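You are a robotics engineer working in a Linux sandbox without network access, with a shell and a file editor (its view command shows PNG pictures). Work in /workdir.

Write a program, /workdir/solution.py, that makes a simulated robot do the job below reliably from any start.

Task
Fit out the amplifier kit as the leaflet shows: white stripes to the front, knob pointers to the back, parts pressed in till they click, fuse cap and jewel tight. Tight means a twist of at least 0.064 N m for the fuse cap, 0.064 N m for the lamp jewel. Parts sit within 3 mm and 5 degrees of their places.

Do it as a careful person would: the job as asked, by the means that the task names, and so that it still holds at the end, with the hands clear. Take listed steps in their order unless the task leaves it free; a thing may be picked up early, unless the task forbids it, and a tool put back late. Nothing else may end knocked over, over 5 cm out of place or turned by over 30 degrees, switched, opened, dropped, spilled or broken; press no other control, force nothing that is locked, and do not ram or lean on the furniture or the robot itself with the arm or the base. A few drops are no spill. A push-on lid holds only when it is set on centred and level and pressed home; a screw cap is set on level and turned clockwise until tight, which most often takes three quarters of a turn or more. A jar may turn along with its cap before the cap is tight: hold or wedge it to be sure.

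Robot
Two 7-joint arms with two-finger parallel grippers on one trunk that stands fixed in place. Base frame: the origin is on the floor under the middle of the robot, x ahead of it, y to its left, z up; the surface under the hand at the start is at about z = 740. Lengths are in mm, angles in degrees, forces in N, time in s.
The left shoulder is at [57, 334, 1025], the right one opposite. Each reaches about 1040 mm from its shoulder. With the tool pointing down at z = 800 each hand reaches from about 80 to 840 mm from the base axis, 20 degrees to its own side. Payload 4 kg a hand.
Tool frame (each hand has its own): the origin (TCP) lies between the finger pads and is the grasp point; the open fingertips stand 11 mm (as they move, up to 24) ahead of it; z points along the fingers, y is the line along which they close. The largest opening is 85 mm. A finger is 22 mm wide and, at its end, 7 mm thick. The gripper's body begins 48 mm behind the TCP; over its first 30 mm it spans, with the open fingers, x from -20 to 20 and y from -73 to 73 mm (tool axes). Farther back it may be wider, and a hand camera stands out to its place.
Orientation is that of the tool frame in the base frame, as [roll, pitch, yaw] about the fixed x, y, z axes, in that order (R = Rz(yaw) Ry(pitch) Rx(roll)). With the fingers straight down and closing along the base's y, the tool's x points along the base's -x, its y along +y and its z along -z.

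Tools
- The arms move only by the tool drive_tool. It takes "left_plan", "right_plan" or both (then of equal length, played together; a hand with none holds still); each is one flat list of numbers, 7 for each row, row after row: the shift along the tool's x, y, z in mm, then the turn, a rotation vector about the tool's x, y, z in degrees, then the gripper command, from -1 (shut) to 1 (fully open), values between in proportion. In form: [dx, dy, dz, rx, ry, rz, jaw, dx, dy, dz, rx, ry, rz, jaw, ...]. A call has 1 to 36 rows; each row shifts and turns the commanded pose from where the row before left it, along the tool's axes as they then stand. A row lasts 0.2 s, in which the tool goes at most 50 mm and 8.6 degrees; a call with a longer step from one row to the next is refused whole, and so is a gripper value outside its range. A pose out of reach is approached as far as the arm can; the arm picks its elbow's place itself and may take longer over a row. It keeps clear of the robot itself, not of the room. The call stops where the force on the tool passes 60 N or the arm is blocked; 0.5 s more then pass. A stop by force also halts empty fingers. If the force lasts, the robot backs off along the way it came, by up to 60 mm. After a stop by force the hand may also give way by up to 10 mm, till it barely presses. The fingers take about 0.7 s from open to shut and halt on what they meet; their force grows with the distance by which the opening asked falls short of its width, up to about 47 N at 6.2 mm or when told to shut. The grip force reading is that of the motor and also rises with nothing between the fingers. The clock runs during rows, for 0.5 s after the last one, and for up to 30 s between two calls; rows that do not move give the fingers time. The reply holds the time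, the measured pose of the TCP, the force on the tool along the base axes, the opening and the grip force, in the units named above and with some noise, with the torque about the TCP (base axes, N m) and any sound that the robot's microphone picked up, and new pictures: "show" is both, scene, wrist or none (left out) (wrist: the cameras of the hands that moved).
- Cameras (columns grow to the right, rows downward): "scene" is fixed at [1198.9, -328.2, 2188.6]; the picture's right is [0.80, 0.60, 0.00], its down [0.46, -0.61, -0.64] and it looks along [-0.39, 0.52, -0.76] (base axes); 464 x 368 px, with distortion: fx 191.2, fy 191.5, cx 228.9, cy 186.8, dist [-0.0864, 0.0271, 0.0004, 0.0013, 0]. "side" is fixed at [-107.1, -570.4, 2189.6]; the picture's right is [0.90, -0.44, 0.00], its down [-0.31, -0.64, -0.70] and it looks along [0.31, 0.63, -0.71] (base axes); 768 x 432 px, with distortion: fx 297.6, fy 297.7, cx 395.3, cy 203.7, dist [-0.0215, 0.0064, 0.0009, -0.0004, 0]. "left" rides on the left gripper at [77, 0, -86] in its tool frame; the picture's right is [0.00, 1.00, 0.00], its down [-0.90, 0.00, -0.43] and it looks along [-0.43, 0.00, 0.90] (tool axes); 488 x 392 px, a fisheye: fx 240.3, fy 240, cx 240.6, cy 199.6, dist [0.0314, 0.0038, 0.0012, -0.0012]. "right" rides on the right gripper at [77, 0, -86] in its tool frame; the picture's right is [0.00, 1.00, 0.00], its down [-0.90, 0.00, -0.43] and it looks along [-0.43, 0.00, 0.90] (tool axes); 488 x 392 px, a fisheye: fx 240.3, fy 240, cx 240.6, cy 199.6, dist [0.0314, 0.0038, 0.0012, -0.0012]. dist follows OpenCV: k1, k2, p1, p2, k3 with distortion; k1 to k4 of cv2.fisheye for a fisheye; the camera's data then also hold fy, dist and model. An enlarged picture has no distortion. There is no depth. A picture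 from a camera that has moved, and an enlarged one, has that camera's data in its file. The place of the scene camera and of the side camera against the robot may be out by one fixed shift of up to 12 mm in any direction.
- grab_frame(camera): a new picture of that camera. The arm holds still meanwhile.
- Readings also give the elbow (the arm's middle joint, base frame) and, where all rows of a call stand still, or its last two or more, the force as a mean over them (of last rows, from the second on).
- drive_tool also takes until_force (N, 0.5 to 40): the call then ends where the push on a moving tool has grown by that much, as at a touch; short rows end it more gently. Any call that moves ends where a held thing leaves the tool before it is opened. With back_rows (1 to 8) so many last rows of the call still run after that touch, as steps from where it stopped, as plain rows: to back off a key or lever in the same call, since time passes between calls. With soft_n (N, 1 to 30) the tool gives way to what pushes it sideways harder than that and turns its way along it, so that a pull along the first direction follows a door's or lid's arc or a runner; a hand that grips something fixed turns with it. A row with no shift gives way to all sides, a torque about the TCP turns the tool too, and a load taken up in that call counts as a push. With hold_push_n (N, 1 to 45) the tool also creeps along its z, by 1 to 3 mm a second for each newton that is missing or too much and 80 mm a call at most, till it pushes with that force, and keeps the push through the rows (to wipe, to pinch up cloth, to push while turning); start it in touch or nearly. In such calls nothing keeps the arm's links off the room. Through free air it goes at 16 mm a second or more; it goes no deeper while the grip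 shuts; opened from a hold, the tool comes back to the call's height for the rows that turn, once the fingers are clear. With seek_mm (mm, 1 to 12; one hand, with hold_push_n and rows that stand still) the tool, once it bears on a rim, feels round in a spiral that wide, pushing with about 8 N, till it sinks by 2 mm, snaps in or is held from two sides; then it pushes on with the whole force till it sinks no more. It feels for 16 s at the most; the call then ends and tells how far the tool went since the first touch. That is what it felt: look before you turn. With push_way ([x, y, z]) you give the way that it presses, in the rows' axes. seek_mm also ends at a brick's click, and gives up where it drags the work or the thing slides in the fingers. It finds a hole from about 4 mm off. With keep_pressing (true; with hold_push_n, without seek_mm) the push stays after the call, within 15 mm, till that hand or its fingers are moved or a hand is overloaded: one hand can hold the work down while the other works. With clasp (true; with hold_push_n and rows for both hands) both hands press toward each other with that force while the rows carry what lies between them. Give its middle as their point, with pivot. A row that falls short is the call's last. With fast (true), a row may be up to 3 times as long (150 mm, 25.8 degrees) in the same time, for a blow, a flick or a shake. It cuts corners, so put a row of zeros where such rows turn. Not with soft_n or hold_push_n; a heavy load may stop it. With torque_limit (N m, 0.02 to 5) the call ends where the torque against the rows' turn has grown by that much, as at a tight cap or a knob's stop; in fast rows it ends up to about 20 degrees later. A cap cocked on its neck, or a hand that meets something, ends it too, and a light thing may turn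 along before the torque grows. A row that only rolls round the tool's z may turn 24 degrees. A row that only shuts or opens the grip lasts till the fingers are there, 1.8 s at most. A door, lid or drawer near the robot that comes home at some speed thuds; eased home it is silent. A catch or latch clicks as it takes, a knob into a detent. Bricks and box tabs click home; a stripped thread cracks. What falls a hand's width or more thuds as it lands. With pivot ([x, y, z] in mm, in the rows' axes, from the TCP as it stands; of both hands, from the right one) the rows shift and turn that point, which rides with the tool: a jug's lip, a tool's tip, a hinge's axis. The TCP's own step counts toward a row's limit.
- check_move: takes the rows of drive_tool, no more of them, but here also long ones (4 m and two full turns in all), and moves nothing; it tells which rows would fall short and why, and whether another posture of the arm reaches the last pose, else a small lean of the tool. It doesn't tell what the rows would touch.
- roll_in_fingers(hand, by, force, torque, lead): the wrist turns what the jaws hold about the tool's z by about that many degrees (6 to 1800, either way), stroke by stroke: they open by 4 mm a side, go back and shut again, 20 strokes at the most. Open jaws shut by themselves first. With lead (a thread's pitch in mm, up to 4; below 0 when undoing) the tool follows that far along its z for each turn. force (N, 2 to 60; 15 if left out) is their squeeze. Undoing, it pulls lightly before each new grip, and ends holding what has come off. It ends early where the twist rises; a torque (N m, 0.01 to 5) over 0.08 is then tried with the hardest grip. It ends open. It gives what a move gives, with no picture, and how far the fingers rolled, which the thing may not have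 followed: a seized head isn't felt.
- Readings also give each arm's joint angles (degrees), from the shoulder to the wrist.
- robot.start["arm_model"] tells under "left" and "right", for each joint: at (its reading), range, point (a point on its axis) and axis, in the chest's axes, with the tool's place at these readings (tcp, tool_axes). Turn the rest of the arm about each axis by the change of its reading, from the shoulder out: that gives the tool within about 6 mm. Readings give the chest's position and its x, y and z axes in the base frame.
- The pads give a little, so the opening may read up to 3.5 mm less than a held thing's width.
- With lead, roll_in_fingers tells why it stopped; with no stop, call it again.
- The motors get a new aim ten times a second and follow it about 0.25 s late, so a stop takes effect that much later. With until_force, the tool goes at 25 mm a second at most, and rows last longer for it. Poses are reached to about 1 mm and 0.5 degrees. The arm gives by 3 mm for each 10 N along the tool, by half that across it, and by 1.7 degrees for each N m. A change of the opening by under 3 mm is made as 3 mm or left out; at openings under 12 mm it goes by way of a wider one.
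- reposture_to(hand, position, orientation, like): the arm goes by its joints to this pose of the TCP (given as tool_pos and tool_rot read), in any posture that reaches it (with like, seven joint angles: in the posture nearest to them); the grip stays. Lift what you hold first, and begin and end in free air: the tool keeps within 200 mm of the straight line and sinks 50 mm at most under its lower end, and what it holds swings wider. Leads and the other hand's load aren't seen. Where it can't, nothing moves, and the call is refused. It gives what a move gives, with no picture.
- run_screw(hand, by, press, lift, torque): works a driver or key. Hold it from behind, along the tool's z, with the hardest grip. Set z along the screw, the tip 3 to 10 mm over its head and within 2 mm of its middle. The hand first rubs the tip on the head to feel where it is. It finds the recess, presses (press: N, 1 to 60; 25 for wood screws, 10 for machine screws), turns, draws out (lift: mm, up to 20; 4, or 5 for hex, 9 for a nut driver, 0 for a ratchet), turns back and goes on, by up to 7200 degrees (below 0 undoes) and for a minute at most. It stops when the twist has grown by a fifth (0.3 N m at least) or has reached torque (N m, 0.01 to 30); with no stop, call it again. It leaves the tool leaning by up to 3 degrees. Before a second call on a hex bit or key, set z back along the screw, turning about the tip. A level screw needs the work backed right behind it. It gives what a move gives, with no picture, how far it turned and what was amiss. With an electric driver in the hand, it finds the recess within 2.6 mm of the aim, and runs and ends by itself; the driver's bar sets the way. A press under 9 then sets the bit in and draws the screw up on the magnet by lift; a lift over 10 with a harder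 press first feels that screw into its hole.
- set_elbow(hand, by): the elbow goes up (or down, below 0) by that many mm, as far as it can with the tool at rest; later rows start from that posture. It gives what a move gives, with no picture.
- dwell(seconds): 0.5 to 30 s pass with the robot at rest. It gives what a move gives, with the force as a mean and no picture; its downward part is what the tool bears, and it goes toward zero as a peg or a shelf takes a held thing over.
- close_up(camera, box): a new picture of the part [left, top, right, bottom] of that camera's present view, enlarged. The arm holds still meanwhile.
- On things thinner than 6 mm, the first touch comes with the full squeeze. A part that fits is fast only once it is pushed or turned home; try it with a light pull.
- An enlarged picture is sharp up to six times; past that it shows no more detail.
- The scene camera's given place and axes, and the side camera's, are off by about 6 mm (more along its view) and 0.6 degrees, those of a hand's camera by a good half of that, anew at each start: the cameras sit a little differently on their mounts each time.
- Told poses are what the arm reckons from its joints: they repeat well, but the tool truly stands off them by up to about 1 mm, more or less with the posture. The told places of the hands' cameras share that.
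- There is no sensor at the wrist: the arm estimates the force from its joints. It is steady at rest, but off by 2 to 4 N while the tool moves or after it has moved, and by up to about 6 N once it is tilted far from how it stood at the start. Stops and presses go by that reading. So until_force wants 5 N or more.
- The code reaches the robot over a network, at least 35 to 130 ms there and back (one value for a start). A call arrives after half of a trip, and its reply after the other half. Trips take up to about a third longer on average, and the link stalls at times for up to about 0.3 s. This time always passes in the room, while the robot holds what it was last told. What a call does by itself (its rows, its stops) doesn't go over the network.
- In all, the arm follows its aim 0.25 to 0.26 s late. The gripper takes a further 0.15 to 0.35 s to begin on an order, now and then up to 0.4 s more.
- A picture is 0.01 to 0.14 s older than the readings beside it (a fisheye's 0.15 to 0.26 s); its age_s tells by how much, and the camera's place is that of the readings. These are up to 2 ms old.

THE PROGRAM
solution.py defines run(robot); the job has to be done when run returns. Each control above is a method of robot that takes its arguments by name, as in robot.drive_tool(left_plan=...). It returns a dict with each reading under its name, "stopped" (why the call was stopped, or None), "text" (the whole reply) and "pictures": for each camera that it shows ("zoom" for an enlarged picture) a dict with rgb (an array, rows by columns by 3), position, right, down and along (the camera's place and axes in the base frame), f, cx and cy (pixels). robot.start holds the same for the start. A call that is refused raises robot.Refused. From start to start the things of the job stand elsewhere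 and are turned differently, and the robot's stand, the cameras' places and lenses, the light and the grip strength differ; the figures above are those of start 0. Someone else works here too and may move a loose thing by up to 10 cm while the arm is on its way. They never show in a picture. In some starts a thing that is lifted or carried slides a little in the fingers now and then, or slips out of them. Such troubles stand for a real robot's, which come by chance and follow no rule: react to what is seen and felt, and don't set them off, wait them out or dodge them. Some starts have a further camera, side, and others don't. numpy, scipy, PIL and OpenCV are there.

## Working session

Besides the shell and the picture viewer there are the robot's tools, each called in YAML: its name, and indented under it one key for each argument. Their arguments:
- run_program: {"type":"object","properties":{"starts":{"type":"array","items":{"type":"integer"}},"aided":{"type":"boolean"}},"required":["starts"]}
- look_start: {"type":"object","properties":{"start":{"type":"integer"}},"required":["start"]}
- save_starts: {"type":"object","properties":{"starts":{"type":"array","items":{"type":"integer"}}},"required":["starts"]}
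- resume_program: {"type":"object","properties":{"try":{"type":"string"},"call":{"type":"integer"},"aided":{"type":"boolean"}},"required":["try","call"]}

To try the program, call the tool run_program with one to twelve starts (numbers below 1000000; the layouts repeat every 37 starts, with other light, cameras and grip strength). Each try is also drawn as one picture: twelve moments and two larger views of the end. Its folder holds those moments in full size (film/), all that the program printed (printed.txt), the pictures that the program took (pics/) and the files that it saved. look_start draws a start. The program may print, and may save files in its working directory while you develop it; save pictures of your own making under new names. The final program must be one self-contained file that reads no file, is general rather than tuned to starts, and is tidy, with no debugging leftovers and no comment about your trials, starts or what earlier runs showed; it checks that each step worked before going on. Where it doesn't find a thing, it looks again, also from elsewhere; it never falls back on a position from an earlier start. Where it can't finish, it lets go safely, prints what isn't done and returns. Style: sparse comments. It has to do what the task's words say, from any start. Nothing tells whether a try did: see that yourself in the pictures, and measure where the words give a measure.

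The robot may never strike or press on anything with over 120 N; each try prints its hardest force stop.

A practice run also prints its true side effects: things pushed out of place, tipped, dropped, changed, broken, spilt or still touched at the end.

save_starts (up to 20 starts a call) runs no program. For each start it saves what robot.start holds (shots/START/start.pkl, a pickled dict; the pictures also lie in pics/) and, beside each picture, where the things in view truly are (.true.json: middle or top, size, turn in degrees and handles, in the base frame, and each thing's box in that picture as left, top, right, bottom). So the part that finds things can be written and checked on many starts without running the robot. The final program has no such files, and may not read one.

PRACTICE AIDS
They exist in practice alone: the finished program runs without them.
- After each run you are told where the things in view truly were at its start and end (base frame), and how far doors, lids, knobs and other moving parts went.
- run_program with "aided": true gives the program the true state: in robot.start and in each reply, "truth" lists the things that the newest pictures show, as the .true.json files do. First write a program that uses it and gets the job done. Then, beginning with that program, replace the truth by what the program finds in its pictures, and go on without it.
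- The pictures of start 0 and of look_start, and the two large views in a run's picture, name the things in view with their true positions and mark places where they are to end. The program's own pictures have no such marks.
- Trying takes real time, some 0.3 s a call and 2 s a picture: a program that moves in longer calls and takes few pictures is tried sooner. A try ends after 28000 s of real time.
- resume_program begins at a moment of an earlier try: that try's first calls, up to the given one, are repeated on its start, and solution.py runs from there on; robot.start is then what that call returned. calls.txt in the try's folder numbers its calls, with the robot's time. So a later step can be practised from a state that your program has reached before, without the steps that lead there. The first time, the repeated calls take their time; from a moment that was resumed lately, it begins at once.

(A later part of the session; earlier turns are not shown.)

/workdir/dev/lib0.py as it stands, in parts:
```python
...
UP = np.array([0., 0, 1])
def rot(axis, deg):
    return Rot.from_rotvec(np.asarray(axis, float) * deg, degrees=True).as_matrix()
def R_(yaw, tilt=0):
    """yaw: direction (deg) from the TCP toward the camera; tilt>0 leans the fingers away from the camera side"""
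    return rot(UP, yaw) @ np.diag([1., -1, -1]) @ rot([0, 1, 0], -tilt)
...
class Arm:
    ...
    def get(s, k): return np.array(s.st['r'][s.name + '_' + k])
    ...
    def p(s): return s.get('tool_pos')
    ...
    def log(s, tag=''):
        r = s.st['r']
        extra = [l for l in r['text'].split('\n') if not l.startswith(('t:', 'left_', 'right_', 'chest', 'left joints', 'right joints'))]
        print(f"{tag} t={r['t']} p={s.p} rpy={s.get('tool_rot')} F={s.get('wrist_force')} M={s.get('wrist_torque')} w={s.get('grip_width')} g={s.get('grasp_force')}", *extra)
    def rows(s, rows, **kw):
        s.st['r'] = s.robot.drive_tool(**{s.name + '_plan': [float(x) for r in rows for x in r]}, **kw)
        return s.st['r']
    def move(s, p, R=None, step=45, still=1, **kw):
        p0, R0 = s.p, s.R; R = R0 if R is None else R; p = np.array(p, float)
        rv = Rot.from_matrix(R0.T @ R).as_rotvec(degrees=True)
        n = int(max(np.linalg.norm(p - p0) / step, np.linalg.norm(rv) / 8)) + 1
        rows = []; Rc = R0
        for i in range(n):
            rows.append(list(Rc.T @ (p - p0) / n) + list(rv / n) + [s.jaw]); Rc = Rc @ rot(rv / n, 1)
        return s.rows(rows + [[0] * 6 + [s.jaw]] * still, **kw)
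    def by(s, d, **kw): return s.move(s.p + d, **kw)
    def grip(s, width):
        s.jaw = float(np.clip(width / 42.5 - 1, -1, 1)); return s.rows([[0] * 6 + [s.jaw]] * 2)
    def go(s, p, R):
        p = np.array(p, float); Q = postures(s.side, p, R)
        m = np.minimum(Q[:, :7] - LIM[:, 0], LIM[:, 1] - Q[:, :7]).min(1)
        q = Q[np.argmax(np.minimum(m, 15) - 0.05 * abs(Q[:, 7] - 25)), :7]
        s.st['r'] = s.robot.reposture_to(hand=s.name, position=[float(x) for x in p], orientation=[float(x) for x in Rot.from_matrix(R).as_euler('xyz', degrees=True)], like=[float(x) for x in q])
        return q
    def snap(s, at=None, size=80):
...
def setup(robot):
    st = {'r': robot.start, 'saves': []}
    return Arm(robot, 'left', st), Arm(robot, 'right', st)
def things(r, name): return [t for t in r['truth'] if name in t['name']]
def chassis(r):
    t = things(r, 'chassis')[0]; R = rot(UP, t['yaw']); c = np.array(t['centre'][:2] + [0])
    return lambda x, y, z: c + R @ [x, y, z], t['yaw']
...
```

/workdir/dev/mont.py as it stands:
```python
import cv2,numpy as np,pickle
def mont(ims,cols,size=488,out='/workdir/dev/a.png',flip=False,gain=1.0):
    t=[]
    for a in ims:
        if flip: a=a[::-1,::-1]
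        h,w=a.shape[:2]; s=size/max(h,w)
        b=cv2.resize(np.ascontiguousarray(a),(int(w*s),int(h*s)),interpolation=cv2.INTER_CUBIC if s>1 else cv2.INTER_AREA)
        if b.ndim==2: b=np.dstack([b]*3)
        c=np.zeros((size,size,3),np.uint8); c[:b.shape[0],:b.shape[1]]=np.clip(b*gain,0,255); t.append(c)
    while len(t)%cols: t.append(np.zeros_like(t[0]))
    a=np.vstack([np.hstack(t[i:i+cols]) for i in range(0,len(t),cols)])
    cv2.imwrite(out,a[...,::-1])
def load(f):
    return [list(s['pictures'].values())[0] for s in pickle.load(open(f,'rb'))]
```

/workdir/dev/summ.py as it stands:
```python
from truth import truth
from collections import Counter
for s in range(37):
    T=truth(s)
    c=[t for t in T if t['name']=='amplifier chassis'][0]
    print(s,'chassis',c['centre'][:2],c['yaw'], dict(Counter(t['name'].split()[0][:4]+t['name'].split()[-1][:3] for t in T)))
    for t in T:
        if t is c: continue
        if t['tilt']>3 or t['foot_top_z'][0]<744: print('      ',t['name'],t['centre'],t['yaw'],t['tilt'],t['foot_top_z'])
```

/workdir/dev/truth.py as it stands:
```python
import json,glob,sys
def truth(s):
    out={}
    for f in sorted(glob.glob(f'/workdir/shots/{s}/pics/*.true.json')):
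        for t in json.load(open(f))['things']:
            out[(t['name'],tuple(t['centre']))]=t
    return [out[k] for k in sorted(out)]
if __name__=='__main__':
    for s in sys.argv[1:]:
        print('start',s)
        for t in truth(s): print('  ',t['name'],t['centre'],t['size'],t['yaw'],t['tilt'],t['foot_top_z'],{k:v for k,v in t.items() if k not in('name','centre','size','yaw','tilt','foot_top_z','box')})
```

run_program:
  starts: [16]
  aided: true

```text
start 16: the program ran to its end; ended at 57 s after 24 calls; force stops 0; side effects: va power1 is still touched; picture: runs/011_start16/film.png
truly, at the start (base frame, mm): amplifier chassis middle [546.0, -9.0, 799.0], turned -90.0 degrees; mains fuse middle [543.0, -290.0, 762.0], turned -90.0 degrees; output valve middle [661.0, 380.0, 795.0], turned -70.0 degrees; output valve middle [660.0, 248.0, 795.0], turned -125.0 degrees; rectifier valve middle [661.0, 314.0, 797.0], turned -40.0 degrees; plug-in capacitor middle [595.0, 380.0, 782.0], turned -105.0 degrees; plug-in capacitor middle [594.0, 248.0, 782.0], turned -60.0 degrees; preamp valve middle [595.0, 314.0, 781.0], turned -140.0 degrees; preamp valve middle [529.0, 381.0, 781.0], turned -80.0 degrees; preamp valve middle [529.0, 315.0, 781.0], turned -50.0 degrees; preamp valve middle [528.0, 249.0, 781.0], turned -115.0 degrees; valve shield middle [675.0, -291.0, 786.0], turned -90.0 degrees; valve shield middle [675.0, -357.0, 786.0], turned -90.0 degrees; valve shield middle [674.0, -423.0, 786.0], turned -90.0 degrees; valve shield middle [608.0, -423.0, 786.0], turned -90.0 degrees; control knob middle [611.0, -287.0, 755.0], turned -65.0 degrees
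truly, at the end (base frame, mm): amplifier chassis middle [546.0, -9.0, 799.0], turned -90.0 degrees; mains fuse middle [543.0, -290.0, 762.0], turned -90.0 degrees; output valve middle [661.0, 380.0, 795.0], turned -70.0 degrees; output valve middle [610.0, -10.0, 863.0], turned -90.0 degrees; rectifier valve middle [661.0, 314.0, 797.0], turned -40.0 degrees; plug-in capacitor middle [595.0, 380.0, 782.0], turned -105.0 degrees; plug-in capacitor middle [594.0, 248.0, 782.0], turned -60.0 degrees; preamp valve middle [595.0, 314.0, 781.0], turned -140.0 degrees; preamp valve middle [529.0, 381.0, 781.0], turned -80.0 degrees; preamp valve middle [529.0, 315.0, 781.0], turned -50.0 degrees; preamp valve middle [528.0, 249.0, 781.0], turned -115.0 degrees; valve shield middle [675.0, -291.0, 786.0], turned -90.0 degrees; valve shield middle [675.0, -357.0, 786.0], turned -90.0 degrees; valve shield middle [674.0, -423.0, 786.0], turned -90.0 degrees; valve shield middle [608.0, -423.0, 786.0], turned -90.0 degrees; control knob middle [611.0, -287.0, 755.0], turned -65.0 degrees
before t=23.8 p=[659.7 248.3 825.1] rpy=[-180.     0.1  145.1] F=[-0.9 -0.9  1.4] M=[ 0.24 -0.1  -0.08] w=55.2 g=0.0
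grip t=26.5 p=[659.7 248.4 825.1] rpy=[-179.9    0.1  145.1] F=[-0.9 -0.5  2.2] M=[ 0.17 -0.1  -0.09] w=36.9 g=59.8
lift t=29.1 p=[659.5 248.  949.4] rpy=[-179.9    0.1  145.1] F=[-1.9  0.8  0.2] M=[-0.13 -0.21  0.12] w=36.9 g=59.7
transit t=45.8 p=[609.8  -8.9 960.9] rpy=[ 179.9    0.1 -179.8] F=[-1.9  0.8  1.2] M=[-0.13 -0.33 -0.05] w=36.9 g=59.6
above t=48.5 p=[610.3  -8.9 893.9] rpy=[-179.7   -0.2  179.7] F=[-0.7 -0.2  0.2] M=[ 0.14 -0.15 -0.16] w=36.9 g=59.6
touch t=53.8 p=[610.2  -8.8 878.5] rpy=[-179.7   -0.2  179.7] F=[-2.1  0.9  1.8] M=[-0.2  -0.35 -0.02] w=36.9 g=59.8
above t=56.4 p=[609.5  -9.9 893.2] rpy=[ 179.9    0.2 -179.8] F=[-1.9  0.5  0.3] M=[-0.04 -0.21  0.05] w=36.9 g=60.0
```

```bash
cd /workdir; python3 -c "
import sys; sys.path.insert(0,'dev')
from mont import *
P=load('runs/011_start16/saves.pkl'); print(len(P))
mont([p['rgb'] for p in P[:8]],4,380,gain=1.6)
"
```

```text
7
```

View /workdir/dev/a.png

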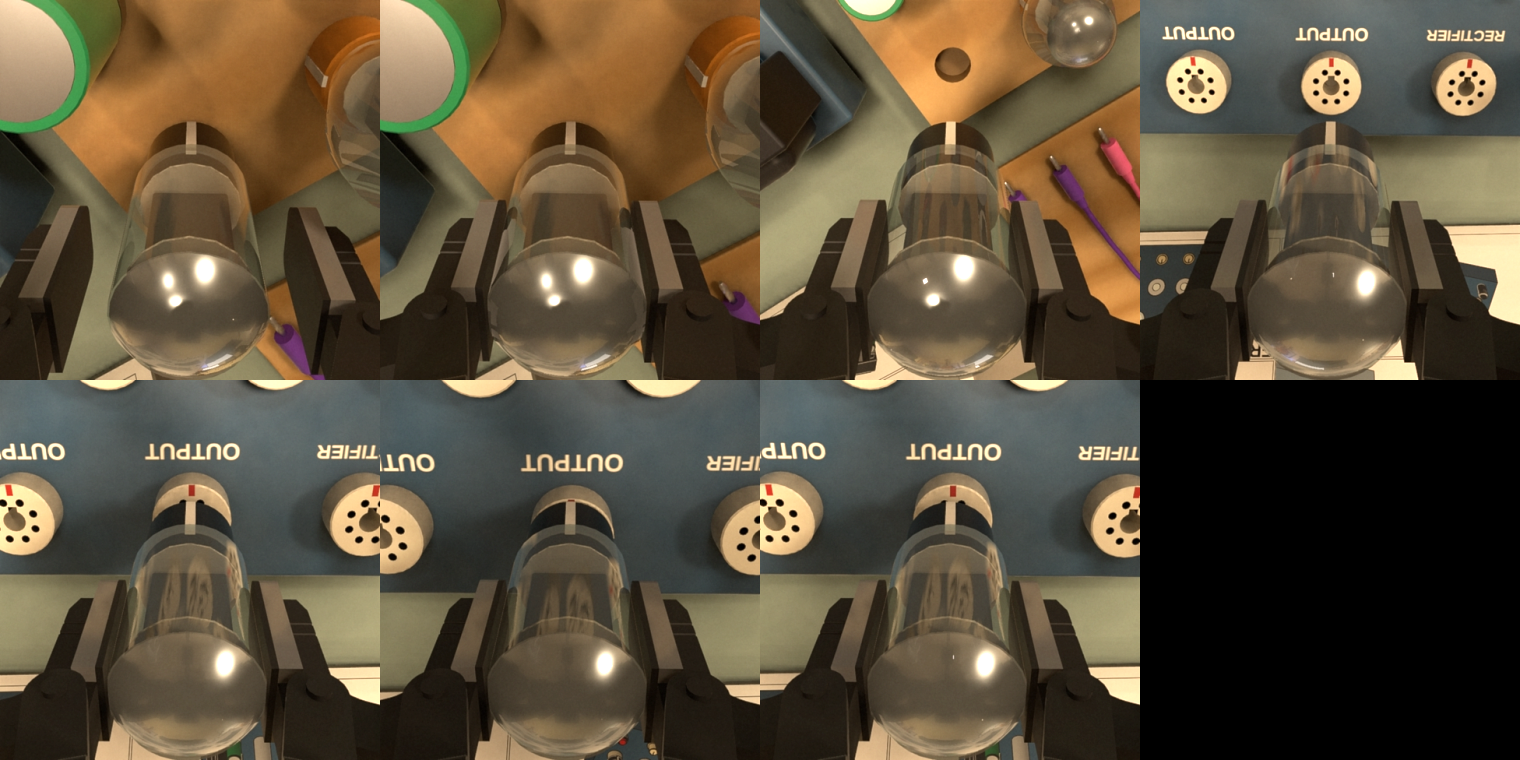

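```bash
cd /workdir; cp dev/lib0.py solution.py; cat >> solution.py <<'E'
def run(robot):
    L, R = setup(robot); T = robot.start
    A=L; cy=-90; s=np.array([610.2,-8.8,811]); zt=825-745.4
    def own(A,tag):
        A.rows([[0]*6+[A.jaw]]*2)
        r=A.snap(A.p+A.R@[0,0,60],70); r['tag']=tag
    def probe(A,s,zt,offs,depth=10):
        for dx,dy,da in offs:
            A.move(s+rot(UP,cy)@[dx,dy,0]+[0,0,zt+2],R_(cy-90+da),still=3); F0=A.get('wrist_force')
            A.by([0,0,-depth],step=1,until_force=7)
            print('probe',dx,dy,da,'sunk',round(s[2]+zt-A.p[2],1),'lat',(A.p-s)@rot(UP,cy)[:,:2],'F',A.get('wrist_force')-F0,A.st['r']['stopped'])
            A.move(np.r_[A.p[:2],s[2]+zt+2]); A.move(s+[0,0,zt+4],R_(cy-90),still=3); own(A,'')
    probe(L,s,zt,[(0,0,0),(1,0,0),(-1,0,0),(0,1,0),(0,-1,0),(0,0,5),(0,0,-5),(0,0,10),(2,0,0),(-2,0,0),(0,2,0),(0,-2,0),(3,0,0),(0,3,0),(0,0,20)])
    L.move(s+[0,0,zt+2],R_(cy-90),still=3)
    L.by([0,0,-18],step=1,until_force=7); L.log('touch')
    for i in range(12):
        L.rows([[0,0,1.5,0,0,0,L.jaw]]+[[0]*6+[L.jaw]]*2); L.log('push')
    own(L,'end')
    pickle.dump(L.st['saves'], open('saves.pkl','wb'))
E
```

```text
(no output)
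```

resume_program:
  try: "runs/011_start16"
  call: 24
  aided: true

```text
start 16: the program ran to its end; ended at 197 s after 106 calls; force stops 0; side effects: va power1 is still touched; picture: runs/012_start16/film.png
truly, at the start (base frame, mm): amplifier chassis middle [546.0, -9.0, 799.0], turned -90.0 degrees; mains fuse middle [543.0, -290.0, 762.0], turned -90.0 degrees; output valve middle [661.0, 380.0, 795.0], turned -70.0 degrees; output valve middle [660.0, 248.0, 795.0], turned -125.0 degrees; rectifier valve middle [661.0, 314.0, 797.0], turned -40.0 degrees; plug-in capacitor middle [595.0, 380.0, 782.0], turned -105.0 degrees; plug-in capacitor middle [594.0, 248.0, 782.0], turned -60.0 degrees; preamp valve middle [595.0, 314.0, 781.0], turned -140.0 degrees; preamp valve middle [529.0, 381.0, 781.0], turned -80.0 degrees; preamp valve middle [529.0, 315.0, 781.0], turned -50.0 degrees; preamp valve middle [528.0, 249.0, 781.0], turned -115.0 degrees; valve shield middle [675.0, -291.0, 786.0], turned -90.0 degrees; valve shield middle [675.0, -357.0, 786.0], turned -90.0 degrees; valve shield middle [674.0, -423.0, 786.0], turned -90.0 degrees; valve shield middle [608.0, -423.0, 786.0], turned -90.0 degrees; control knob middle [611.0, -287.0, 755.0], turned -65.0 degrees
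truly, at the end (base frame, mm): amplifier chassis middle [546.0, -9.0, 799.0], turned -90.0 degrees; mains fuse middle [543.0, -290.0, 762.0], turned -90.0 degrees; output valve middle [661.0, 380.0, 795.0], turned -70.0 degrees; output valve middle [611.0, -9.0, 847.0], turned -90.0 degrees; rectifier valve middle [661.0, 314.0, 797.0], turned -40.0 degrees; plug-in capacitor middle [595.0, 380.0, 782.0], turned -105.0 degrees; plug-in capacitor middle [594.0, 248.0, 782.0], turned -60.0 degrees; preamp valve middle [595.0, 314.0, 781.0], turned -140.0 degrees; preamp valve middle [529.0, 381.0, 781.0], turned -80.0 degrees; preamp valve middle [529.0, 315.0, 781.0], turned -50.0 degrees; preamp valve middle [528.0, 249.0, 781.0], turned -115.0 degrees; valve shield middle [675.0, -291.0, 786.0], turned -90.0 degrees; valve shield middle [675.0, -357.0, 786.0], turned -90.0 degrees; valve shield middle [674.0, -423.0, 786.0], turned -90.0 degrees; valve shield middle [608.0, -423.0, 786.0], turned -90.0 degrees; control knob middle [611.0, -287.0, 755.0], turned -65.0 degrees
probe 0 -1 0 sunk 8.1 lat [ 0.3 -0. ] F [0.1 1.3 0.5] None
probe 0 0 5 sunk 8.3 lat [-0.3  0. ] F [-0.1 -1.8  1.9] None
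probe 0 0 -5 sunk 8.1 lat [0.  0.5] F [-0.8  1.9  1.8] None
probe 0 0 10 sunk 8.0 lat [-0.1  0.3] F [1.5 0.  2.2] None
probe 2 0 0 sunk 7.6 lat [0.4 0.1] F [-1.   1.9  3.3] None
probe -2 0 0 sunk 7.9 lat [-1.4  0.6] F [-2.8 -2.7  1.3] None
probe 0 2 0 sunk 8.4 lat [-0.1  1.1] F [-2.9  0.  -0.6] None
probe 0 -2 0 sunk 8.3 lat [-0.5 -1.1] F [1.2 1.4 0.3] None
probe 3 0 0 sunk 0.0 lat [3.6 0.1] F [-1.5 -0.3  1.9] stopped in row 8 (left hand): the force on the tool changed by as much as was asked; the commanded pose now lies on the row's line, as far along as the tool got
probe 0 3 0 sunk 8.0 lat [-0.2  1.2] F [-0.1 -0.2  1.7] None
probe 0 0 20 sunk 3.0 lat [-0.6  0.8] F [ 1.2 -1.3  2. ] stopped in row 12 (left hand): the force on the tool changed by as much as was asked; the commanded pose now lies on the row's line, as far along as the tool got
touch t=181.2 p=[610.4  -9.  878.6] rpy=[-180.     0.1  180. ] F=[-1.4  0.1  6.7] M=[ 0.1  -0.19  0.04] w=36.9 g=60.0
push t=182.3 p=[610.3  -8.9 878.5] rpy=[-179.9    0.3 -180. ] F=[-0.8 -0.2  6.8] M=[ 0.05 -0.16  0.06] w=36.9 g=59.7
push t=183.5 p=[610.3  -8.8 878.5] rpy=[-179.9    0.3 -180. ] F=[-1.6  0.2  9.4] M=[ 0.09 -0.14  0.05] w=36.9 g=59.7
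push t=184.7 p=[610.4  -8.8 878.5] rpy=[-179.9    0.3 -180. ] F=[-2.   0.5 10.9] M=[ 0.09 -0.1   0.04] w=36.9 g=59.8
push t=185.9 p=[610.4  -8.8 878.4] rpy=[-179.9    0.3 -180. ] F=[-2.7  1.  13.6] M=[ 0.11 -0.07  0.05] w=36.9 g=59.8
push t=187.1 p=[610.4  -8.9 878.4] rpy=[-179.9    0.3 -180. ] F=[-3.   1.4 14.8] M=[ 0.12 -0.05  0.05] w=36.9 g=59.9
push t=188.3 p=[610.5  -8.9 878.4] rpy=[-179.9    0.3 -180. ] F=[-3.8  1.8 17.5] M=[ 0.16 -0.01  0.04] w=36.9 g=60.0
push t=189.5 p=[610.5  -8.9 878.3] rpy=[-179.9    0.3 -180. ] F=[-4.1  2.1 19. ] M=[0.17 0.02 0.04] w=36.9 g=59.9
push t=190.7 p=[610.5  -8.9 878.3] rpy=[-179.9    0.3 -180. ] F=[-4.7  2.7 21.5] M=[0.2  0.08 0.04] w=36.9 g=59.5
push t=191.9 p=[610.6  -8.9 878.2] rpy=[-179.9    0.3 -180. ] F=[-5.   3.  22.8] M=[0.21 0.12 0.05] w=36.9 g=59.9
push t=193.1 p=[609.7  -8.7 877.3] rpy=[ 180.     0.4 -180. ] F=[-9.   5.5 25.8] M=[ 0.23 -0.12 -0.03] w=36.9 g=59.8 heard: snap
push t=194.2 p=[609.7  -8.7 877.3] rpy=[ 180.     0.4 -180. ] F=[-9.1  5.4 26.2] M=[ 0.2  -0.11  0.02] w=36.9 g=59.9
push t=195.4 p=[609.7  -8.7 877.3] rpy=[ 180.     0.4 -180. ] F=[-9.7  6.  29. ] M=[ 0.24 -0.03  0.  ] w=36.9 g=59.7
```

```bash
cd /workdir; head -5 runs/012_start16/printed.txt; python3 -c "
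import sys; sys.path.insert(0,'dev')
from mont import *
P=load('runs/012_start16/saves.pkl'); print(len(P))
mont([p['rgb'] for p in P[:16]],6,250,gain=1.6)
"
```

```text
probe 0 0 0 sunk 8.0 lat [-0.3 -0.1] F [-0.6  2.1  1.2] None
probe 1 0 0 sunk 8.5 lat [ 0.6 -0. ] F [1.  0.5 1.1] None
probe -1 0 0 sunk 8.1 lat [-0.5  0. ] F [-0.4  2.6  1.2] None
probe 0 1 0 sunk 8.3 lat [0.6 0.5] F [-1.6  0.5  1.2] None
probe 0 -1 0 sunk 8.1 lat [ 0.3 -0. ] F [0.1 1.3 0.5] None
16
```

View /workdir/dev/a.png

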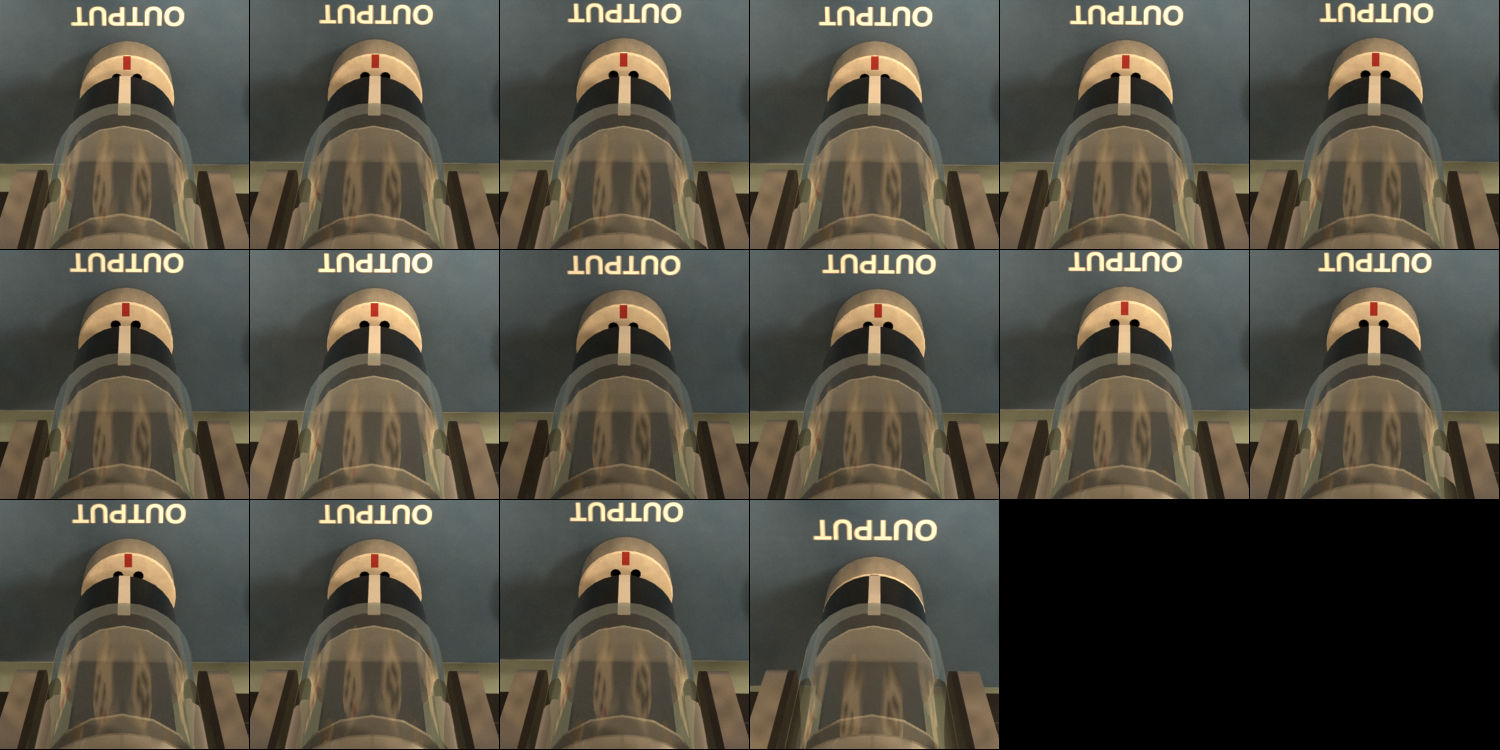

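```bash
cd /workdir
sed -n 20,34p runs/010_start16/calls.txt | tr '\n' ';'; cp dev/lib0.py solution.py; cat >> solution.py <<'E'
def run(robot):
    L, R = setup(robot); T = robot.start
    A=L; cy=-90.186; s=np.array([610.2,-8.8,811]); zt=825-745.4
    def own(A,tag):
        A.rows([[0]*6+[A.jaw]]*2)
        r=A.snap(A.p+A.R@[0,0,45],110); r['tag']=tag; A.log(tag); print(things(r,'output'))
    own(L,'lifted')
    L.go(s+[0,0,150], R_(cy-90)); own(L,'transit')
    pickle.dump(L.st['saves'], open('saves.pkl','wb'))
E
```

```text
20 77.7 s close_up;21 83.4 s reposture_to;22 86.0 s drive_tool;23 90.4 s reposture_to;24 92.2 s drive_tool;25 93.8 s drive_tool;26 95.6 s drive_tool;27 96.8 s drive_tool;28 100.1 s drive_tool;29 101.5 s drive_tool;30 103.5 s drive_tool;31 104.9 s drive_tool;32 108.2 s reposture_to;33 109.8 s drive_tool;34 112.5 s drive_tool;
```

resume_program:
  try: "runs/010_start16"
  call: 31
  aided: true

```text
start 16: the program ran to its end; ended at 110 s after 5 calls; force stops 0; side effects: va power1 is still touched; picture: runs/013_start16/film.png
truly, at the start (base frame, mm): amplifier chassis middle [546.0, -9.0, 799.0], turned -90.0 degrees; mains fuse middle [543.0, -290.0, 762.0], turned -90.0 degrees; output valve middle [661.0, 380.0, 795.0], turned -70.0 degrees; output valve middle [660.0, 248.0, 795.0], turned -125.0 degrees; rectifier valve middle [661.0, 314.0, 797.0], turned -40.0 degrees; plug-in capacitor middle [595.0, 380.0, 782.0], turned -105.0 degrees; plug-in capacitor middle [594.0, 248.0, 782.0], turned -60.0 degrees; preamp valve middle [595.0, 314.0, 781.0], turned -140.0 degrees; preamp valve middle [529.0, 381.0, 781.0], turned -80.0 degrees; preamp valve middle [529.0, 315.0, 781.0], turned -50.0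 degrees; preamp valve middle [528.0, 249.0, 781.0], turned -115.0 degrees; valve shield middle [675.0, -291.0, 786.0], turned -90.0 degrees; valve shield middle [675.0, -357.0, 786.0], turned -90.0 degrees; valve shield middle [674.0, -423.0, 786.0], turned -90.0 degrees; valve shield middle [608.0, -423.0, 786.0], turned -90.0 degrees; control knob middle [611.0, -287.0, 755.0], turned -65.0 degrees
truly, at the end (base frame, mm): amplifier chassis middle [546.0, -9.0, 799.0], turned -90.0 degrees; mains fuse middle [543.0, -290.0, 762.0], turned -90.0 degrees; output valve middle [661.0, 380.0, 795.0], turned -70.0 degrees; output valve middle [614.0, -9.0, 926.0], turned -86.0 degrees; rectifier valve middle [661.0, 314.0, 797.0], turned -40.0 degrees; plug-in capacitor middle [595.0, 380.0, 782.0], turned -105.0 degrees; plug-in capacitor middle [594.0, 248.0, 782.0], turned -60.0 degrees; preamp valve middle [595.0, 314.0, 781.0], turned -140.0 degrees; preamp valve middle [529.0, 381.0, 781.0], turned -80.0 degrees; preamp valve middle [529.0, 315.0, 781.0], turned -50.0 degrees; preamp valve middle [528.0, 249.0, 781.0], turned -115.0 degrees; valve shield middle [675.0, -291.0, 786.0], turned -90.0 degrees; valve shield middle [675.0, -357.0, 786.0], turned -90.0 degrees; valve shield middle [674.0, -423.0, 786.0], turned -90.0 degrees; valve shield middle [608.0, -423.0, 786.0], turned -90.0 degrees; control knob middle [611.0, -287.0, 755.0], turned -65.0 degrees
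lifted t=105.9 p=[659.7 248.2 950.1] rpy=[-180.    -0.2  145. ] F=[-0.9  0.   0.6] M=[-0.05 -0.09 -0.02] w=36.9 g=59.7
[{'name': 'output valve', 'centre': [661.0, 380.0, 795.0], 'size': [37.0, 37.0, 98.0], 'yaw': -70.0, 'tilt': 0, 'foot_top_z': [745.0, 844.0]}, {'name': 'output valve', 'centre': [660.0, 248.0, 914.0], 'size': [37.0, 37.0, 98.0], 'yaw': -125.0, 'tilt': 0, 'foot_top_z': [865.0, 964.0]}]
transit t=110.3 p=[610.2  -8.8 960.9] rpy=[-180.     0.   179.8] F=[-0.3  0.2  1.8] M=[-0.06  0.02  0.01] w=36.9 g=60.0
[{'name': 'output valve', 'centre': [661.0, 380.0, 795.0], 'size': [37.0, 37.0, 98.0], 'yaw': -70.0, 'tilt': 0, 'foot_top_z': [745.0, 844.0]}, {'name': 'output valve', 'centre': [614.0, -9.0, 926.0], 'size': [37.0, 37.0, 98.0], 'yaw': -86.0, 'tilt': 12, 'foot_top_z': [874.0, 978.0]}]
```

```bash
cd /workdir; cp dev/lib0.py solution.py; cat >> solution.py <<'E'
def run(robot):
    L, R = setup(robot); T = robot.start
    A=L; cy=-90.186; s=np.array([610.2,-8.8,811]); zt=825-745.4
    def own(A,tag):
        A.rows([[0]*6+[A.jaw]]*2)
        r=A.snap(A.p+A.R@[0,0,45],110); r['tag']=tag; t=min(things(r,'output'),key=lambda t:np.linalg.norm(t['centre']-A.p)); print(tag, r['t'], A.R.T@(t['centre']-A.p), t['tilt'], t['yaw'])
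    A.by([0,0,60])
    for i in range(5):
        L.go(s+[0,0,200], R_(cy-90)); own(L,'transit')
        L.go([660,248,1010], R_(145)); own(L,'transit')
E
```

```text
(no output)
```

resume_program:
  try: "runs/010_start16"
  call: 31
  aided: true

```text
start 16: the program crashed; ended at 112 s after 4 calls; force stops 0; side effects: va power1 is still touched; picture: runs/014_start16/film.png
truly, at the start (base frame, mm): amplifier chassis middle [546.0, -9.0, 799.0], turned -90.0 degrees; mains fuse middle [543.0, -290.0, 762.0], turned -90.0 degrees; output valve middle [661.0, 380.0, 795.0], turned -70.0 degrees; output valve middle [660.0, 248.0, 795.0], turned -125.0 degrees; rectifier valve middle [661.0, 314.0, 797.0], turned -40.0 degrees; plug-in capacitor middle [595.0, 380.0, 782.0], turned -105.0 degrees; plug-in capacitor middle [594.0, 248.0, 782.0], turned -60.0 degrees; preamp valve middle [595.0, 314.0, 781.0], turned -140.0 degrees; preamp valve middle [529.0, 381.0, 781.0], turned -80.0 degrees; preamp valve middle [529.0, 315.0, 781.0], turned -50.0 degrees; preamp valve middle [528.0, 249.0, 781.0], turned -115.0 degrees; valve shield middle [675.0, -291.0, 786.0], turned -90.0 degrees; valve shield middle [675.0, -357.0, 786.0], turned -90.0 degrees; valve shield middle [674.0, -423.0, 786.0], turned -90.0 degrees; valve shield middle [608.0, -423.0, 786.0], turned -90.0 degrees; control knob middle [611.0, -287.0, 755.0], turned -65.0 degrees
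truly, at the end (base frame, mm): amplifier chassis middle [546.0, -9.0, 799.0], turned -90.0 degrees; output valve middle [661.0, 380.0, 795.0], turned -70.0 degrees; output valve middle [610.0, -9.0, 975.0], turned -90.0 degrees; rectifier valve middle [661.0, 314.0, 797.0], turned -40.0 degrees; plug-in capacitor middle [595.0, 380.0, 782.0], turned -105.0 degrees; plug-in capacitor middle [594.0, 248.0, 782.0], turned -60.0 degrees; preamp valve middle [595.0, 314.0, 781.0], turned -140.0 degrees; preamp valve middle [529.0, 381.0, 781.0], turned -80.0 degrees; preamp valve middle [529.0, 315.0, 781.0], turned -50.0 degrees; preamp valve middle [528.0, 249.0, 781.0], turned -115.0 degrees; valve shield middle [675.0, -291.0, 786.0], turned -90.0 degrees; valve shield middle [675.0, -357.0, 786.0], turned -90.0 degrees; valve shield middle [674.0, -423.0, 786.0], turned -90.0 degrees; valve shield middle [608.0, -423.0, 786.0], turned -90.0 degrees; control knob middle [611.0, -287.0, 755.0], turned -65.0 degrees; control knob middle [621.0, -329.0, 755.0], turned -130.0 degrees
Traceback (most recent call last):
  File "solution.py", line 142, in run
    L.go(s+[0,0,200], R_(cy-90)); own(L,'transit')
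                                  ~~~^^^^^^^^^^^^^
  File "solution.py", line 139, in own
    r=A.snap(A.p+A.R@[0,0,45],110); r['tag']=tag; t=min(things(r,'output'),key=lambda t:np.linalg.norm(t['centre']-A.p)); print(tag, r['t'], A.R.T@(t['centre']-A.p), t['tilt'], t['yaw'])
                                                                                                                                     ~^^^^^
KeyError: 't'
```

```bash
cd /workdir
python3 dev/summ.py | cut -c1-220; python3 dev/truth.py 15 | head -20
```

```text
0 chassis [559.0, 22.0] -90.0 {'amplcha': 1, 'contkno': 2, 'outpval': 2, 'plugcap': 2, 'preaval': 4, 'rectval': 1, 'valvshi': 4}
       plug-in capacitor [660.0, 479.0, 777.0] 90.0 0 [740.0, 813.0]
       preamp valve [568.0, 530.0, 754.0] -110.0 92 [736.0, 772.0]
1 chassis [604.0, 70.0] -92.0 {'amplcha': 1, 'contkno': 1, 'mainfus': 1, 'outpval': 2, 'plugcap': 2, 'preaval': 4, 'rectval': 1, 'valvshi': 4}
       preamp valve [540.0, 552.0, 754.0] -140.0 92 [736.0, 772.0]
2 chassis [589.0, 28.0] -89.0 {'amplcha': 1, 'contkno': 2, 'outpval': 2, 'plugcap': 2, 'preaval': 4, 'rectval': 1, 'valvshi': 4}
       plug-in capacitor [726.0, 516.0, 757.0] -90.0 90 [735.0, 778.0]
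3 chassis [558.0, -122.0] -79.0 {'amplcha': 1, 'contkno': 1, 'mainfus': 1, 'outpval': 2, 'plugcap': 2, 'preaval': 4, 'rectval': 1, 'valvshi': 4}
       preamp valve [491.0, 322.0, 754.0] 149.0 92 [734.0, 775.0]
4 chassis [513.0, -77.0] -93.0 {'amplcha': 1, 'contkno': 1, 'mainfus': 1, 'outpval': 2, 'plugcap': 2, 'preaval': 4, 'rectval': 1, 'valvshi': 4}
       output valve [716.0, 123.0, 758.0] -81.0 90 [737.0, 779.0]
       preamp valve [484.0, 368.0, 754.0] 166.0 92 [736.0, 772.0]
       valve shield [722.0, -298.0, 758.0] -85.0 90 [740.0, 777.0]
5 chassis [514.0, -20.0] -17.0 {'amplcha': 1, 'contkno': 2, 'outpval': 2, 'plugcap': 2, 'preaval': 4, 'rectval': 1, 'valvshi': 4}
6 chassis [551.0, -118.0] 79.0 {'amplcha': 1, 'contkno': 1, 'mainfus': 1, 'outpval': 2, 'plugcap': 2, 'preaval': 4, 'rectval': 1, 'valvshi': 4}
       output valve [730.0, 321.0, 758.0] 5.0 90 [737.0, 779.0]
       preamp valve [493.0, 253.0, 754.0] -4.0 92 [736.0, 772.0]
7 chassis [621.0, -108.0] 142.0 {'amplcha': 1, 'contkno': 2, 'outpval': 2, 'plugcap': 2, 'preaval': 4, 'rectval': 1, 'valvshi': 4}
       preamp valve [589.0, 246.0, 754.0] -31.0 92 [736.0, 772.0]
       preamp valve [703.0, 384.0, 754.0] 90.0 92 [736.0, 772.0]
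       valve shield [715.0, -518.0, 764.0] 29.0 90 [746.0, 783.0]
8 chassis [525.0, -117.0] -174.0 {'amplcha': 1, 'contkno': 1, 'mainfus': 1, 'outpval': 2, 'plugcap': 2, 'preaval': 4, 'rectval': 1, 'valvshi': 4}
       preamp valve [507.0, 531.0, 754.0] -55.0 92 [733.0, 776.0]
       preamp valve [623.0, 464.0, 754.0] -21.0 92 [736.0, 772.0]
9 chassis [571.0, -104.0] -20.0 {'amplcha': 1, 'contkno': 2, 'outpval': 2, 'plugcap': 2, 'preaval': 4, 'rectval': 1, 'valvshi': 4}
10 chassis [620.0, 5.0] -6.0 {'amplcha': 1, 'contkno': 1, 'mainfus': 1, 'outpval': 2, 'plugcap': 2, 'preaval': 4, 'rectval': 1, 'valvshi': 4}
11 chassis [519.0, 75.0] 7.0 {'amplcha': 1, 'contkno': 2, 'outpval': 2, 'plugcap': 2, 'preaval': 4, 'rectval': 1, 'valvshi': 4}
12 chassis [617.0, 35.0] 94.0 {'amplcha': 1, 'contkno': 1, 'mainfus': 1, 'outpval': 2, 'plugcap': 2, 'preaval': 4, 'rectval': 1, 'valvshi': 4}
       output valve [631.0, 533.0, 758.0] 112.0 90 [737.0, 779.0]
13 chassis [532.0, -55.0] -7.0 {'amplcha': 1, 'contkno': 1, 'mainfus': 1, 'outpval': 2, 'plugcap': 2, 'preaval': 4, 'rectval': 1, 'valvshi': 4}
       output valve [709.0, 337.0, 759.0] 157.0 85 [737.0, 782.0]
       preamp valve [488.0, 137.0, 754.0] 178.0 92 [736.0, 772.0]
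       preamp valve [593.0, 379.0, 754.0] 57.0 92 [736.0, 772.0]
14 chassis [533.0, -17.0] -87.0 {'amplcha': 1, 'contkno': 2, 'outpval': 2, 'plugcap': 2, 'preaval': 4, 'rectval': 1, 'valvshi': 4}
       output valve [693.0, 145.0, 758.0] -1.0 90 [732.0, 784.0]
       preamp valve [486.0, 251.0, 754.0] -29.0 92 [736.0, 772.0]
       preamp valve [491.0, 417.0, 754.0] 179.0 92 [734.0, 775.0]
15 chassis [685.0, 35.0] 80.0 {'amplcha': 1, 'contkno': 2, 'outpval': 2, 'plugcap': 2, 'preaval': 4, 'rectval': 1, 'valvshi': 4}
16 chassis [546.0, -9.0] -90.0 {'amplcha': 1, 'contkno': 1, 'mainfus': 1, 'outpval': 2, 'plugcap': 2, 'preaval': 4, 'rectval': 1, 'valvshi': 4}
17 chassis [561.0, 22.0] -87.0 {'amplcha': 1, 'contkno': 1, 'mainfus': 1, 'outpval': 2, 'plugcap': 2, 'preaval': 4, 'rectval': 1, 'valvshi': 4}
       preamp valve [538.0, 370.0, 754.0] -19.0 92 [736.0, 772.0]
       preamp valve [642.0, 531.0, 754.0] 86.0 92 [736.0, 772.0]
18 chassis [579.0, 146.0] 173.0 {'amplcha': 1, 'contkno': 2, 'outpval': 2, 'plugcap': 2, 'preaval': 4, 'rectval': 1, 'valvshi': 4}
       preamp valve [539.0, 490.0, 754.0] -6.0 92 [736.0, 772.0]
       preamp valve [540.0, 351.0, 754.0] -10.0 92 [736.0, 772.0]
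19 chassis [617.0, -47.0] -24.0 {'amplcha': 1, 'contkno': 2, 'outpval': 2, 'plugcap': 2, 'preaval': 4, 'rectval': 1, 'valvshi': 4}
       preamp valve [589.0, 232.0, 754.0] 0.0 92 [736.0, 772.0]
20 chassis [715.0, -120.0] 80.0 {'amplcha': 1, 'contkno': 1, 'mainfus': 1, 'outpval': 2, 'plugcap': 2, 'preaval': 4, 'rectval': 1, 'valvshi': 4}
       preamp valve [591.0, 225.0, 754.0] -9.0 92 [736.0, 772.0]
       preamp valve [767.0, 362.0, 754.0] 68.0 92 [736.0, 772.0]
21 chassis [508.0, -152.0] 176.0 {'amplcha': 1, 'contkno': 1, 'mainfus': 1, 'outpval': 2, 'plugcap': 2, 'preaval': 4, 'rectval': 1, 'valvshi': 4}
       preamp valve [525.0, 144.0, 754.0] -91.0 92 [736.0, 772.0]
22 chassis [687.0, 22.0] -81.0 {'amplcha': 1, 'contkno': 1, 'mainfus': 1, 'outpval': 2, 'plugcap': 2, 'preaval': 4, 'rectval': 1, 'valvshi': 4}
       preamp valve [587.0, 453.0, 754.0] 145.0 92 [736.0, 772.0]
       preamp valve [767.0, 509.0, 754.0] 83.0 92 [736.0, 772.0]
23 chassis [631.0, 150.0] -2.0 {'amplcha': 1, 'contkno': 2, 'outpval': 2, 'plugcap': 2, 'preaval': 4, 'rectval': 1, 'valvshi': 4}
       output valve [814.0, 282.0, 758.0] -134.0 90 [740.0, 777.0]
24 chassis [547.0, 82.0] -102.0 {'amplcha': 1, 'contkno': 2, 'outpval': 2, 'plugcap': 2, 'preaval': 4, 'rectval': 1, 'valvshi': 4}
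       preamp valve [501.0, 529.0, 754.0] 100.0 92 [736.0, 772.0]
25 chassis [560.0, -78.0] -96.0 {'amplcha': 1, 'contkno': 1, 'mainfus': 1, 'outpval': 2, 'plugcap': 2, 'preaval': 4, 'rectval': 1, 'valvshi': 4}
       output valve [742.0, 146.0, 758.0] 85.0 90 [737.0, 779.0]
       preamp valve [658.0, 419.0, 754.0] 65.0 92 [736.0, 772.0]
26 chassis [610.0, -19.0] -101.0 {'amplcha': 1, 'contkno': 1, 'mainfus': 1, 'outpval': 2, 'plugcap': 2, 'preaval': 4, 'rectval': 1, 'valvshi': 4}
       preamp valve [583.0, 337.0, 754.0] -175.0 92 [736.0, 772.0]
27 chassis [584.0, 28.0] -178.0 {'amplcha': 1, 'contkno': 2, 'outpval': 2, 'plugcap': 2, 'preaval': 4, 'rectval': 1, 'valvshi': 4}
       output valve [757.0, 181.0, 758.0] -102.0 90 [733.0, 783.0]
       plug-in capacitor [522.0, 407.0, 757.0] 169.0 90 [735.0, 778.0]
       preamp valve [661.0, 464.0, 754.0] 50.0 92 [736.0, 772.0]
28 chassis [468.0, -52.0] 180.0 {'amplcha': 1, 'contkno': 1, 'mainfus': 1, 'outpval': 2, 'plugcap': 2, 'preaval': 4, 'rectval': 1, 'valvshi': 4}
29 chassis [527.0, -26.0] -92.0 {'amplcha': 1, 'contkno': 1, 'mainfus': 1, 'outpval': 2, 'plugcap': 2, 'preaval': 4, 'rectval': 1, 'valvshi': 4}
       preamp valve [488.0, 377.0, 754.0] -14.0 92 [736.0, 772.0]
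30 chassis [514.0, -9.0] -93.0 {'amplcha': 1, 'contkno': 1, 'mainfus': 1, 'outpval': 2, 'plugcap': 2, 'preaval': 4, 'rectval': 1, 'valvshi': 4}
31 chassis [594.0, 86.0] -81.0 {'amplcha': 1, 'contkno': 2, 'outpval': 2, 'plugcap': 2, 'preaval': 4, 'rectval': 1, 'valvshi': 4}
       plug-in capacitor [544.0, 569.0, 757.0] -126.0 90 [735.0, 778.0]
       preamp valve [489.0, 450.0, 754.0] -14.0 92 [736.0, 772.0]
32 chassis [516.0, -20.0] -130.0 {'amplcha': 1, 'contkno': 2, 'outpval': 2, 'plugcap': 2, 'preaval': 4, 'rectval': 1, 'valvshi': 4}
33 chassis [571.0, -79.0] -94.0 {'amplcha': 1, 'contkno': 1, 'mainfus': 1, 'outpval': 2, 'plugcap': 2, 'preaval': 4, 'rectval': 1, 'valvshi': 4}
34 chassis [527.0, 51.0] 174.0 {'amplcha': 1, 'contkno': 2, 'outpval': 2, 'plugcap': 2, 'preaval': 4, 'rectval': 1, 'valvshi': 4}
35 chassis [631.0, -77.0] -90.0 {'amplcha': 1, 'contkno': 2, 'outpval': 2, 'plugcap': 2, 'preaval': 4, 'rectval': 1, 'valvshi': 4}
       plug-in capacitor [667.0, 426.0, 757.0] -90.0 90 [735.0, 778.0]
       preamp valve [596.0, 377.0, 754.0] 152.0 92 [736.0, 772.0]
36 chassis [533.0, -3.0] -90.0 {'amplcha': 1, 'contkno': 1, 'mainfus': 1, 'outpval': 2, 'plugcap': 2, 'preaval': 4, 'rectval': 1, 'valvshi': 4}
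       output valve [694.0, 435.0, 758.0] -97.0 90 [737.0, 779.0]
start 15
   amplifier chassis [685.0, 35.0, 799.0] [400.0, 200.0, 118.0] 80.0 0 [740.0, 858.0] {}
   control knob [723.0, -242.0, 755.0] [26.0, 26.0, 18.0] -70.0 0 [746.0, 764.0] {}
   control knob [729.0, -284.0, 755.0] [26.0, 26.0, 18.0] -135.0 0 [746.0, 764.0] {}
   output valve [773.0, 444.0, 795.0] [37.0, 37.0, 98.0] -67.0 0 [745.0, 844.0] {}
   output valve [781.0, 312.0, 795.0] [37.0, 37.0, 98.0] -122.0 0 [745.0, 844.0] {}
   plug-in capacitor [708.0, 440.0, 782.0] [33.0, 33.0, 74.0] -102.0 0 [745.0, 819.0] {}
   plug-in capacitor [716.0, 308.0, 782.0] [33.0, 33.0, 74.0] -57.0 0 [745.0, 819.0] {}
   preamp valve [642.0, 436.0, 781.0] [29.0, 29.0, 72.0] -77.0 0 [745.0, 817.0] {}
   preamp valve [646.0, 370.0, 781.0] [29.0, 29.0, 72.0] -47.0 0 [745.0, 817.0] {}
   preamp valve [650.0, 304.0, 781.0] [29.0, 29.0, 72.0] -112.0 0 [745.0, 817.0] {}
   preamp valve [712.0, 374.0, 781.0] [29.0, 29.0, 72.0] -137.0 0 [745.0, 817.0] {}
   rectifier valve [777.0, 378.0, 797.0] [43.0, 43.0, 104.0] -37.0 0 [745.0, 849.0] {}
   valve shield [709.0, -377.0, 786.0] [37.0, 37.0, 80.0] -95.0 0 [746.0, 826.0] {}
   valve shield [775.0, -383.0, 786.0] [37.0, 37.0, 80.0] -95.0 0 [746.0, 826.0] {}
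   valve shield [781.0, -317.0, 786.0] [37.0, 37.0, 80.0] -95.0 0 [746.0, 826.0] {}
   valve shield [786.0, -251.0, 786.0] [37.0, 37.0, 80.0] -95.0 0 [746.0, 826.0] {}
```

```bash
cd /workdir; python3 dev/truth.py 36 | grep -E "fuse|knob|shield|chassis|preamp|capac|rect"; cp dev/lib0.py solution.py; cat >> solution.py <<'E'
def run(robot):
    L, R = setup(robot); T = robot.start
    C, cy = chassis(T)
    R.go([330,-400,1000], R_(180))
    def pick(A,p,yaw,zg,w):
        A.grip(w); A.go([p[0],p[1],1000], R_(yaw)); A.move([p[0],p[1],zg], R_(yaw), still=3); A.grip(0); A.log('grip'); A.move([p[0],p[1],1020]); return zg
    def put(A,s,z0,depth,w,name):
        A.go([s[0],s[1],1020], R_(cy-90)); A.move([s[0],s[1],z0+3], R_(cy-90), still=3); A.snap(s,70)
        A.by([0,0,-depth],step=2,until_force=7); A.log(name+' touch'); print('  sunk', z0-A.p[2])
        for f in (10,20,30,40):
            A.rows([[0]*6+[A.jaw]]*8, hold_push_n=f); A.log(name+' push %d'%f)
            if 'heard' in A.st['r']['text']: break
        print('  sunk', z0-A.p[2], A.st['r'].keys())
        A.grip(w); A.log('open'); A.by([0,0,50]); r=A.snap(s,100); print([t for t in r['truth'] if np.linalg.norm(np.array(t['centre'][:2])-s[:2])<15]); A.move([s[0],s[1],1020])
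    for name,zg,w,xy in (('rectifier',825,56,(-72,64)),('capacitor',812,48,(-160,-8)),('preamp',805,42,(-30,-4))):
        o = sorted(things(T,name), key=lambda t:t['centre'][0])[0]
        pick(L,o['centre'],o['yaw']-90,zg,w); put(L,C(*xy,811),811+zg-745.4,20,w,name)
    L.go([330,400,1020], R_(180))
    o = sorted(things(T,'shield'), key=lambda t:t['centre'][0])[0]
    pick(R,o['centre'],180,830,50); put(R,C(-30,-4,811),871+830-746,90,50,'shield')
    f = things(T,'fuse')[0]; F = lambda x,y: np.array(f['centre'])+rot(UP,f['yaw']+90)@[x,y,0]
    o = things(T,'knob')[0]
    pick(R,o['centre'],o['yaw']-90,774,32); put(R,C(30,-66,811),810+774-746,22,32,'knob')
    pick(R,F(0,0),180,792,20); put(R,C(-162,-70,811),812+792-746,26,20,'fuse')
    pick(R,F(0,-88),180,792,40)
    s=C(-162,-70,811); R.go([s[0],s[1],1020], R_(cy-90)); R.move([s[0],s[1],830+46], R_(cy-90), still=3); R.snap(s,70)
    R.by([0,0,-40],step=2,until_force=7); R.log('cap touch'); R.snap(s,70)
E
```

```text
   amplifier chassis [533.0, -3.0, 799.0] [400.0, 200.0, 118.0] -90.0 0 [740.0, 858.0] {}
   control knob [605.0, -258.0, 755.0] [26.0, 26.0, 18.0] -66.0 0 [746.0, 764.0] {}
   mains fuse [537.0, -260.0, 762.0] [6.0, 6.0, 32.0] -91.0 0 [746.0, 778.0] {}
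   plug-in capacitor [610.0, 249.0, 782.0] [33.0, 33.0, 74.0] -60.0 0 [745.0, 819.0] {}
   plug-in capacitor [610.0, 381.0, 782.0] [33.0, 33.0, 74.0] -105.0 0 [745.0, 819.0] {}
   preamp valve [544.0, 249.0, 781.0] [29.0, 29.0, 72.0] -115.0 0 [745.0, 817.0] {}
   preamp valve [544.0, 315.0, 781.0] [29.0, 29.0, 72.0] -50.0 0 [745.0, 817.0] {}
   preamp valve [544.0, 381.0, 781.0] [29.0, 29.0, 72.0] -80.0 0 [745.0, 817.0] {}
   preamp valve [610.0, 315.0, 781.0] [29.0, 29.0, 72.0] -140.0 0 [745.0, 817.0] {}
   rectifier valve [676.0, 315.0, 797.0] [43.0, 43.0, 104.0] -40.0 0 [745.0, 849.0] {}
   valve shield [599.0, -394.0, 786.0] [37.0, 37.0, 80.0] -91.0 0 [746.0, 826.0] {}
   valve shield [665.0, -396.0, 786.0] [37.0, 37.0, 80.0] -91.0 0 [746.0, 826.0] {}
   valve shield [667.0, -330.0, 786.0] [37.0, 37.0, 80.0] -91.0 0 [746.0, 826.0] {}
   valve shield [669.0, -264.0, 786.0] [37.0, 37.0, 80.0] -91.0 0 [746.0, 826.0] {}
```

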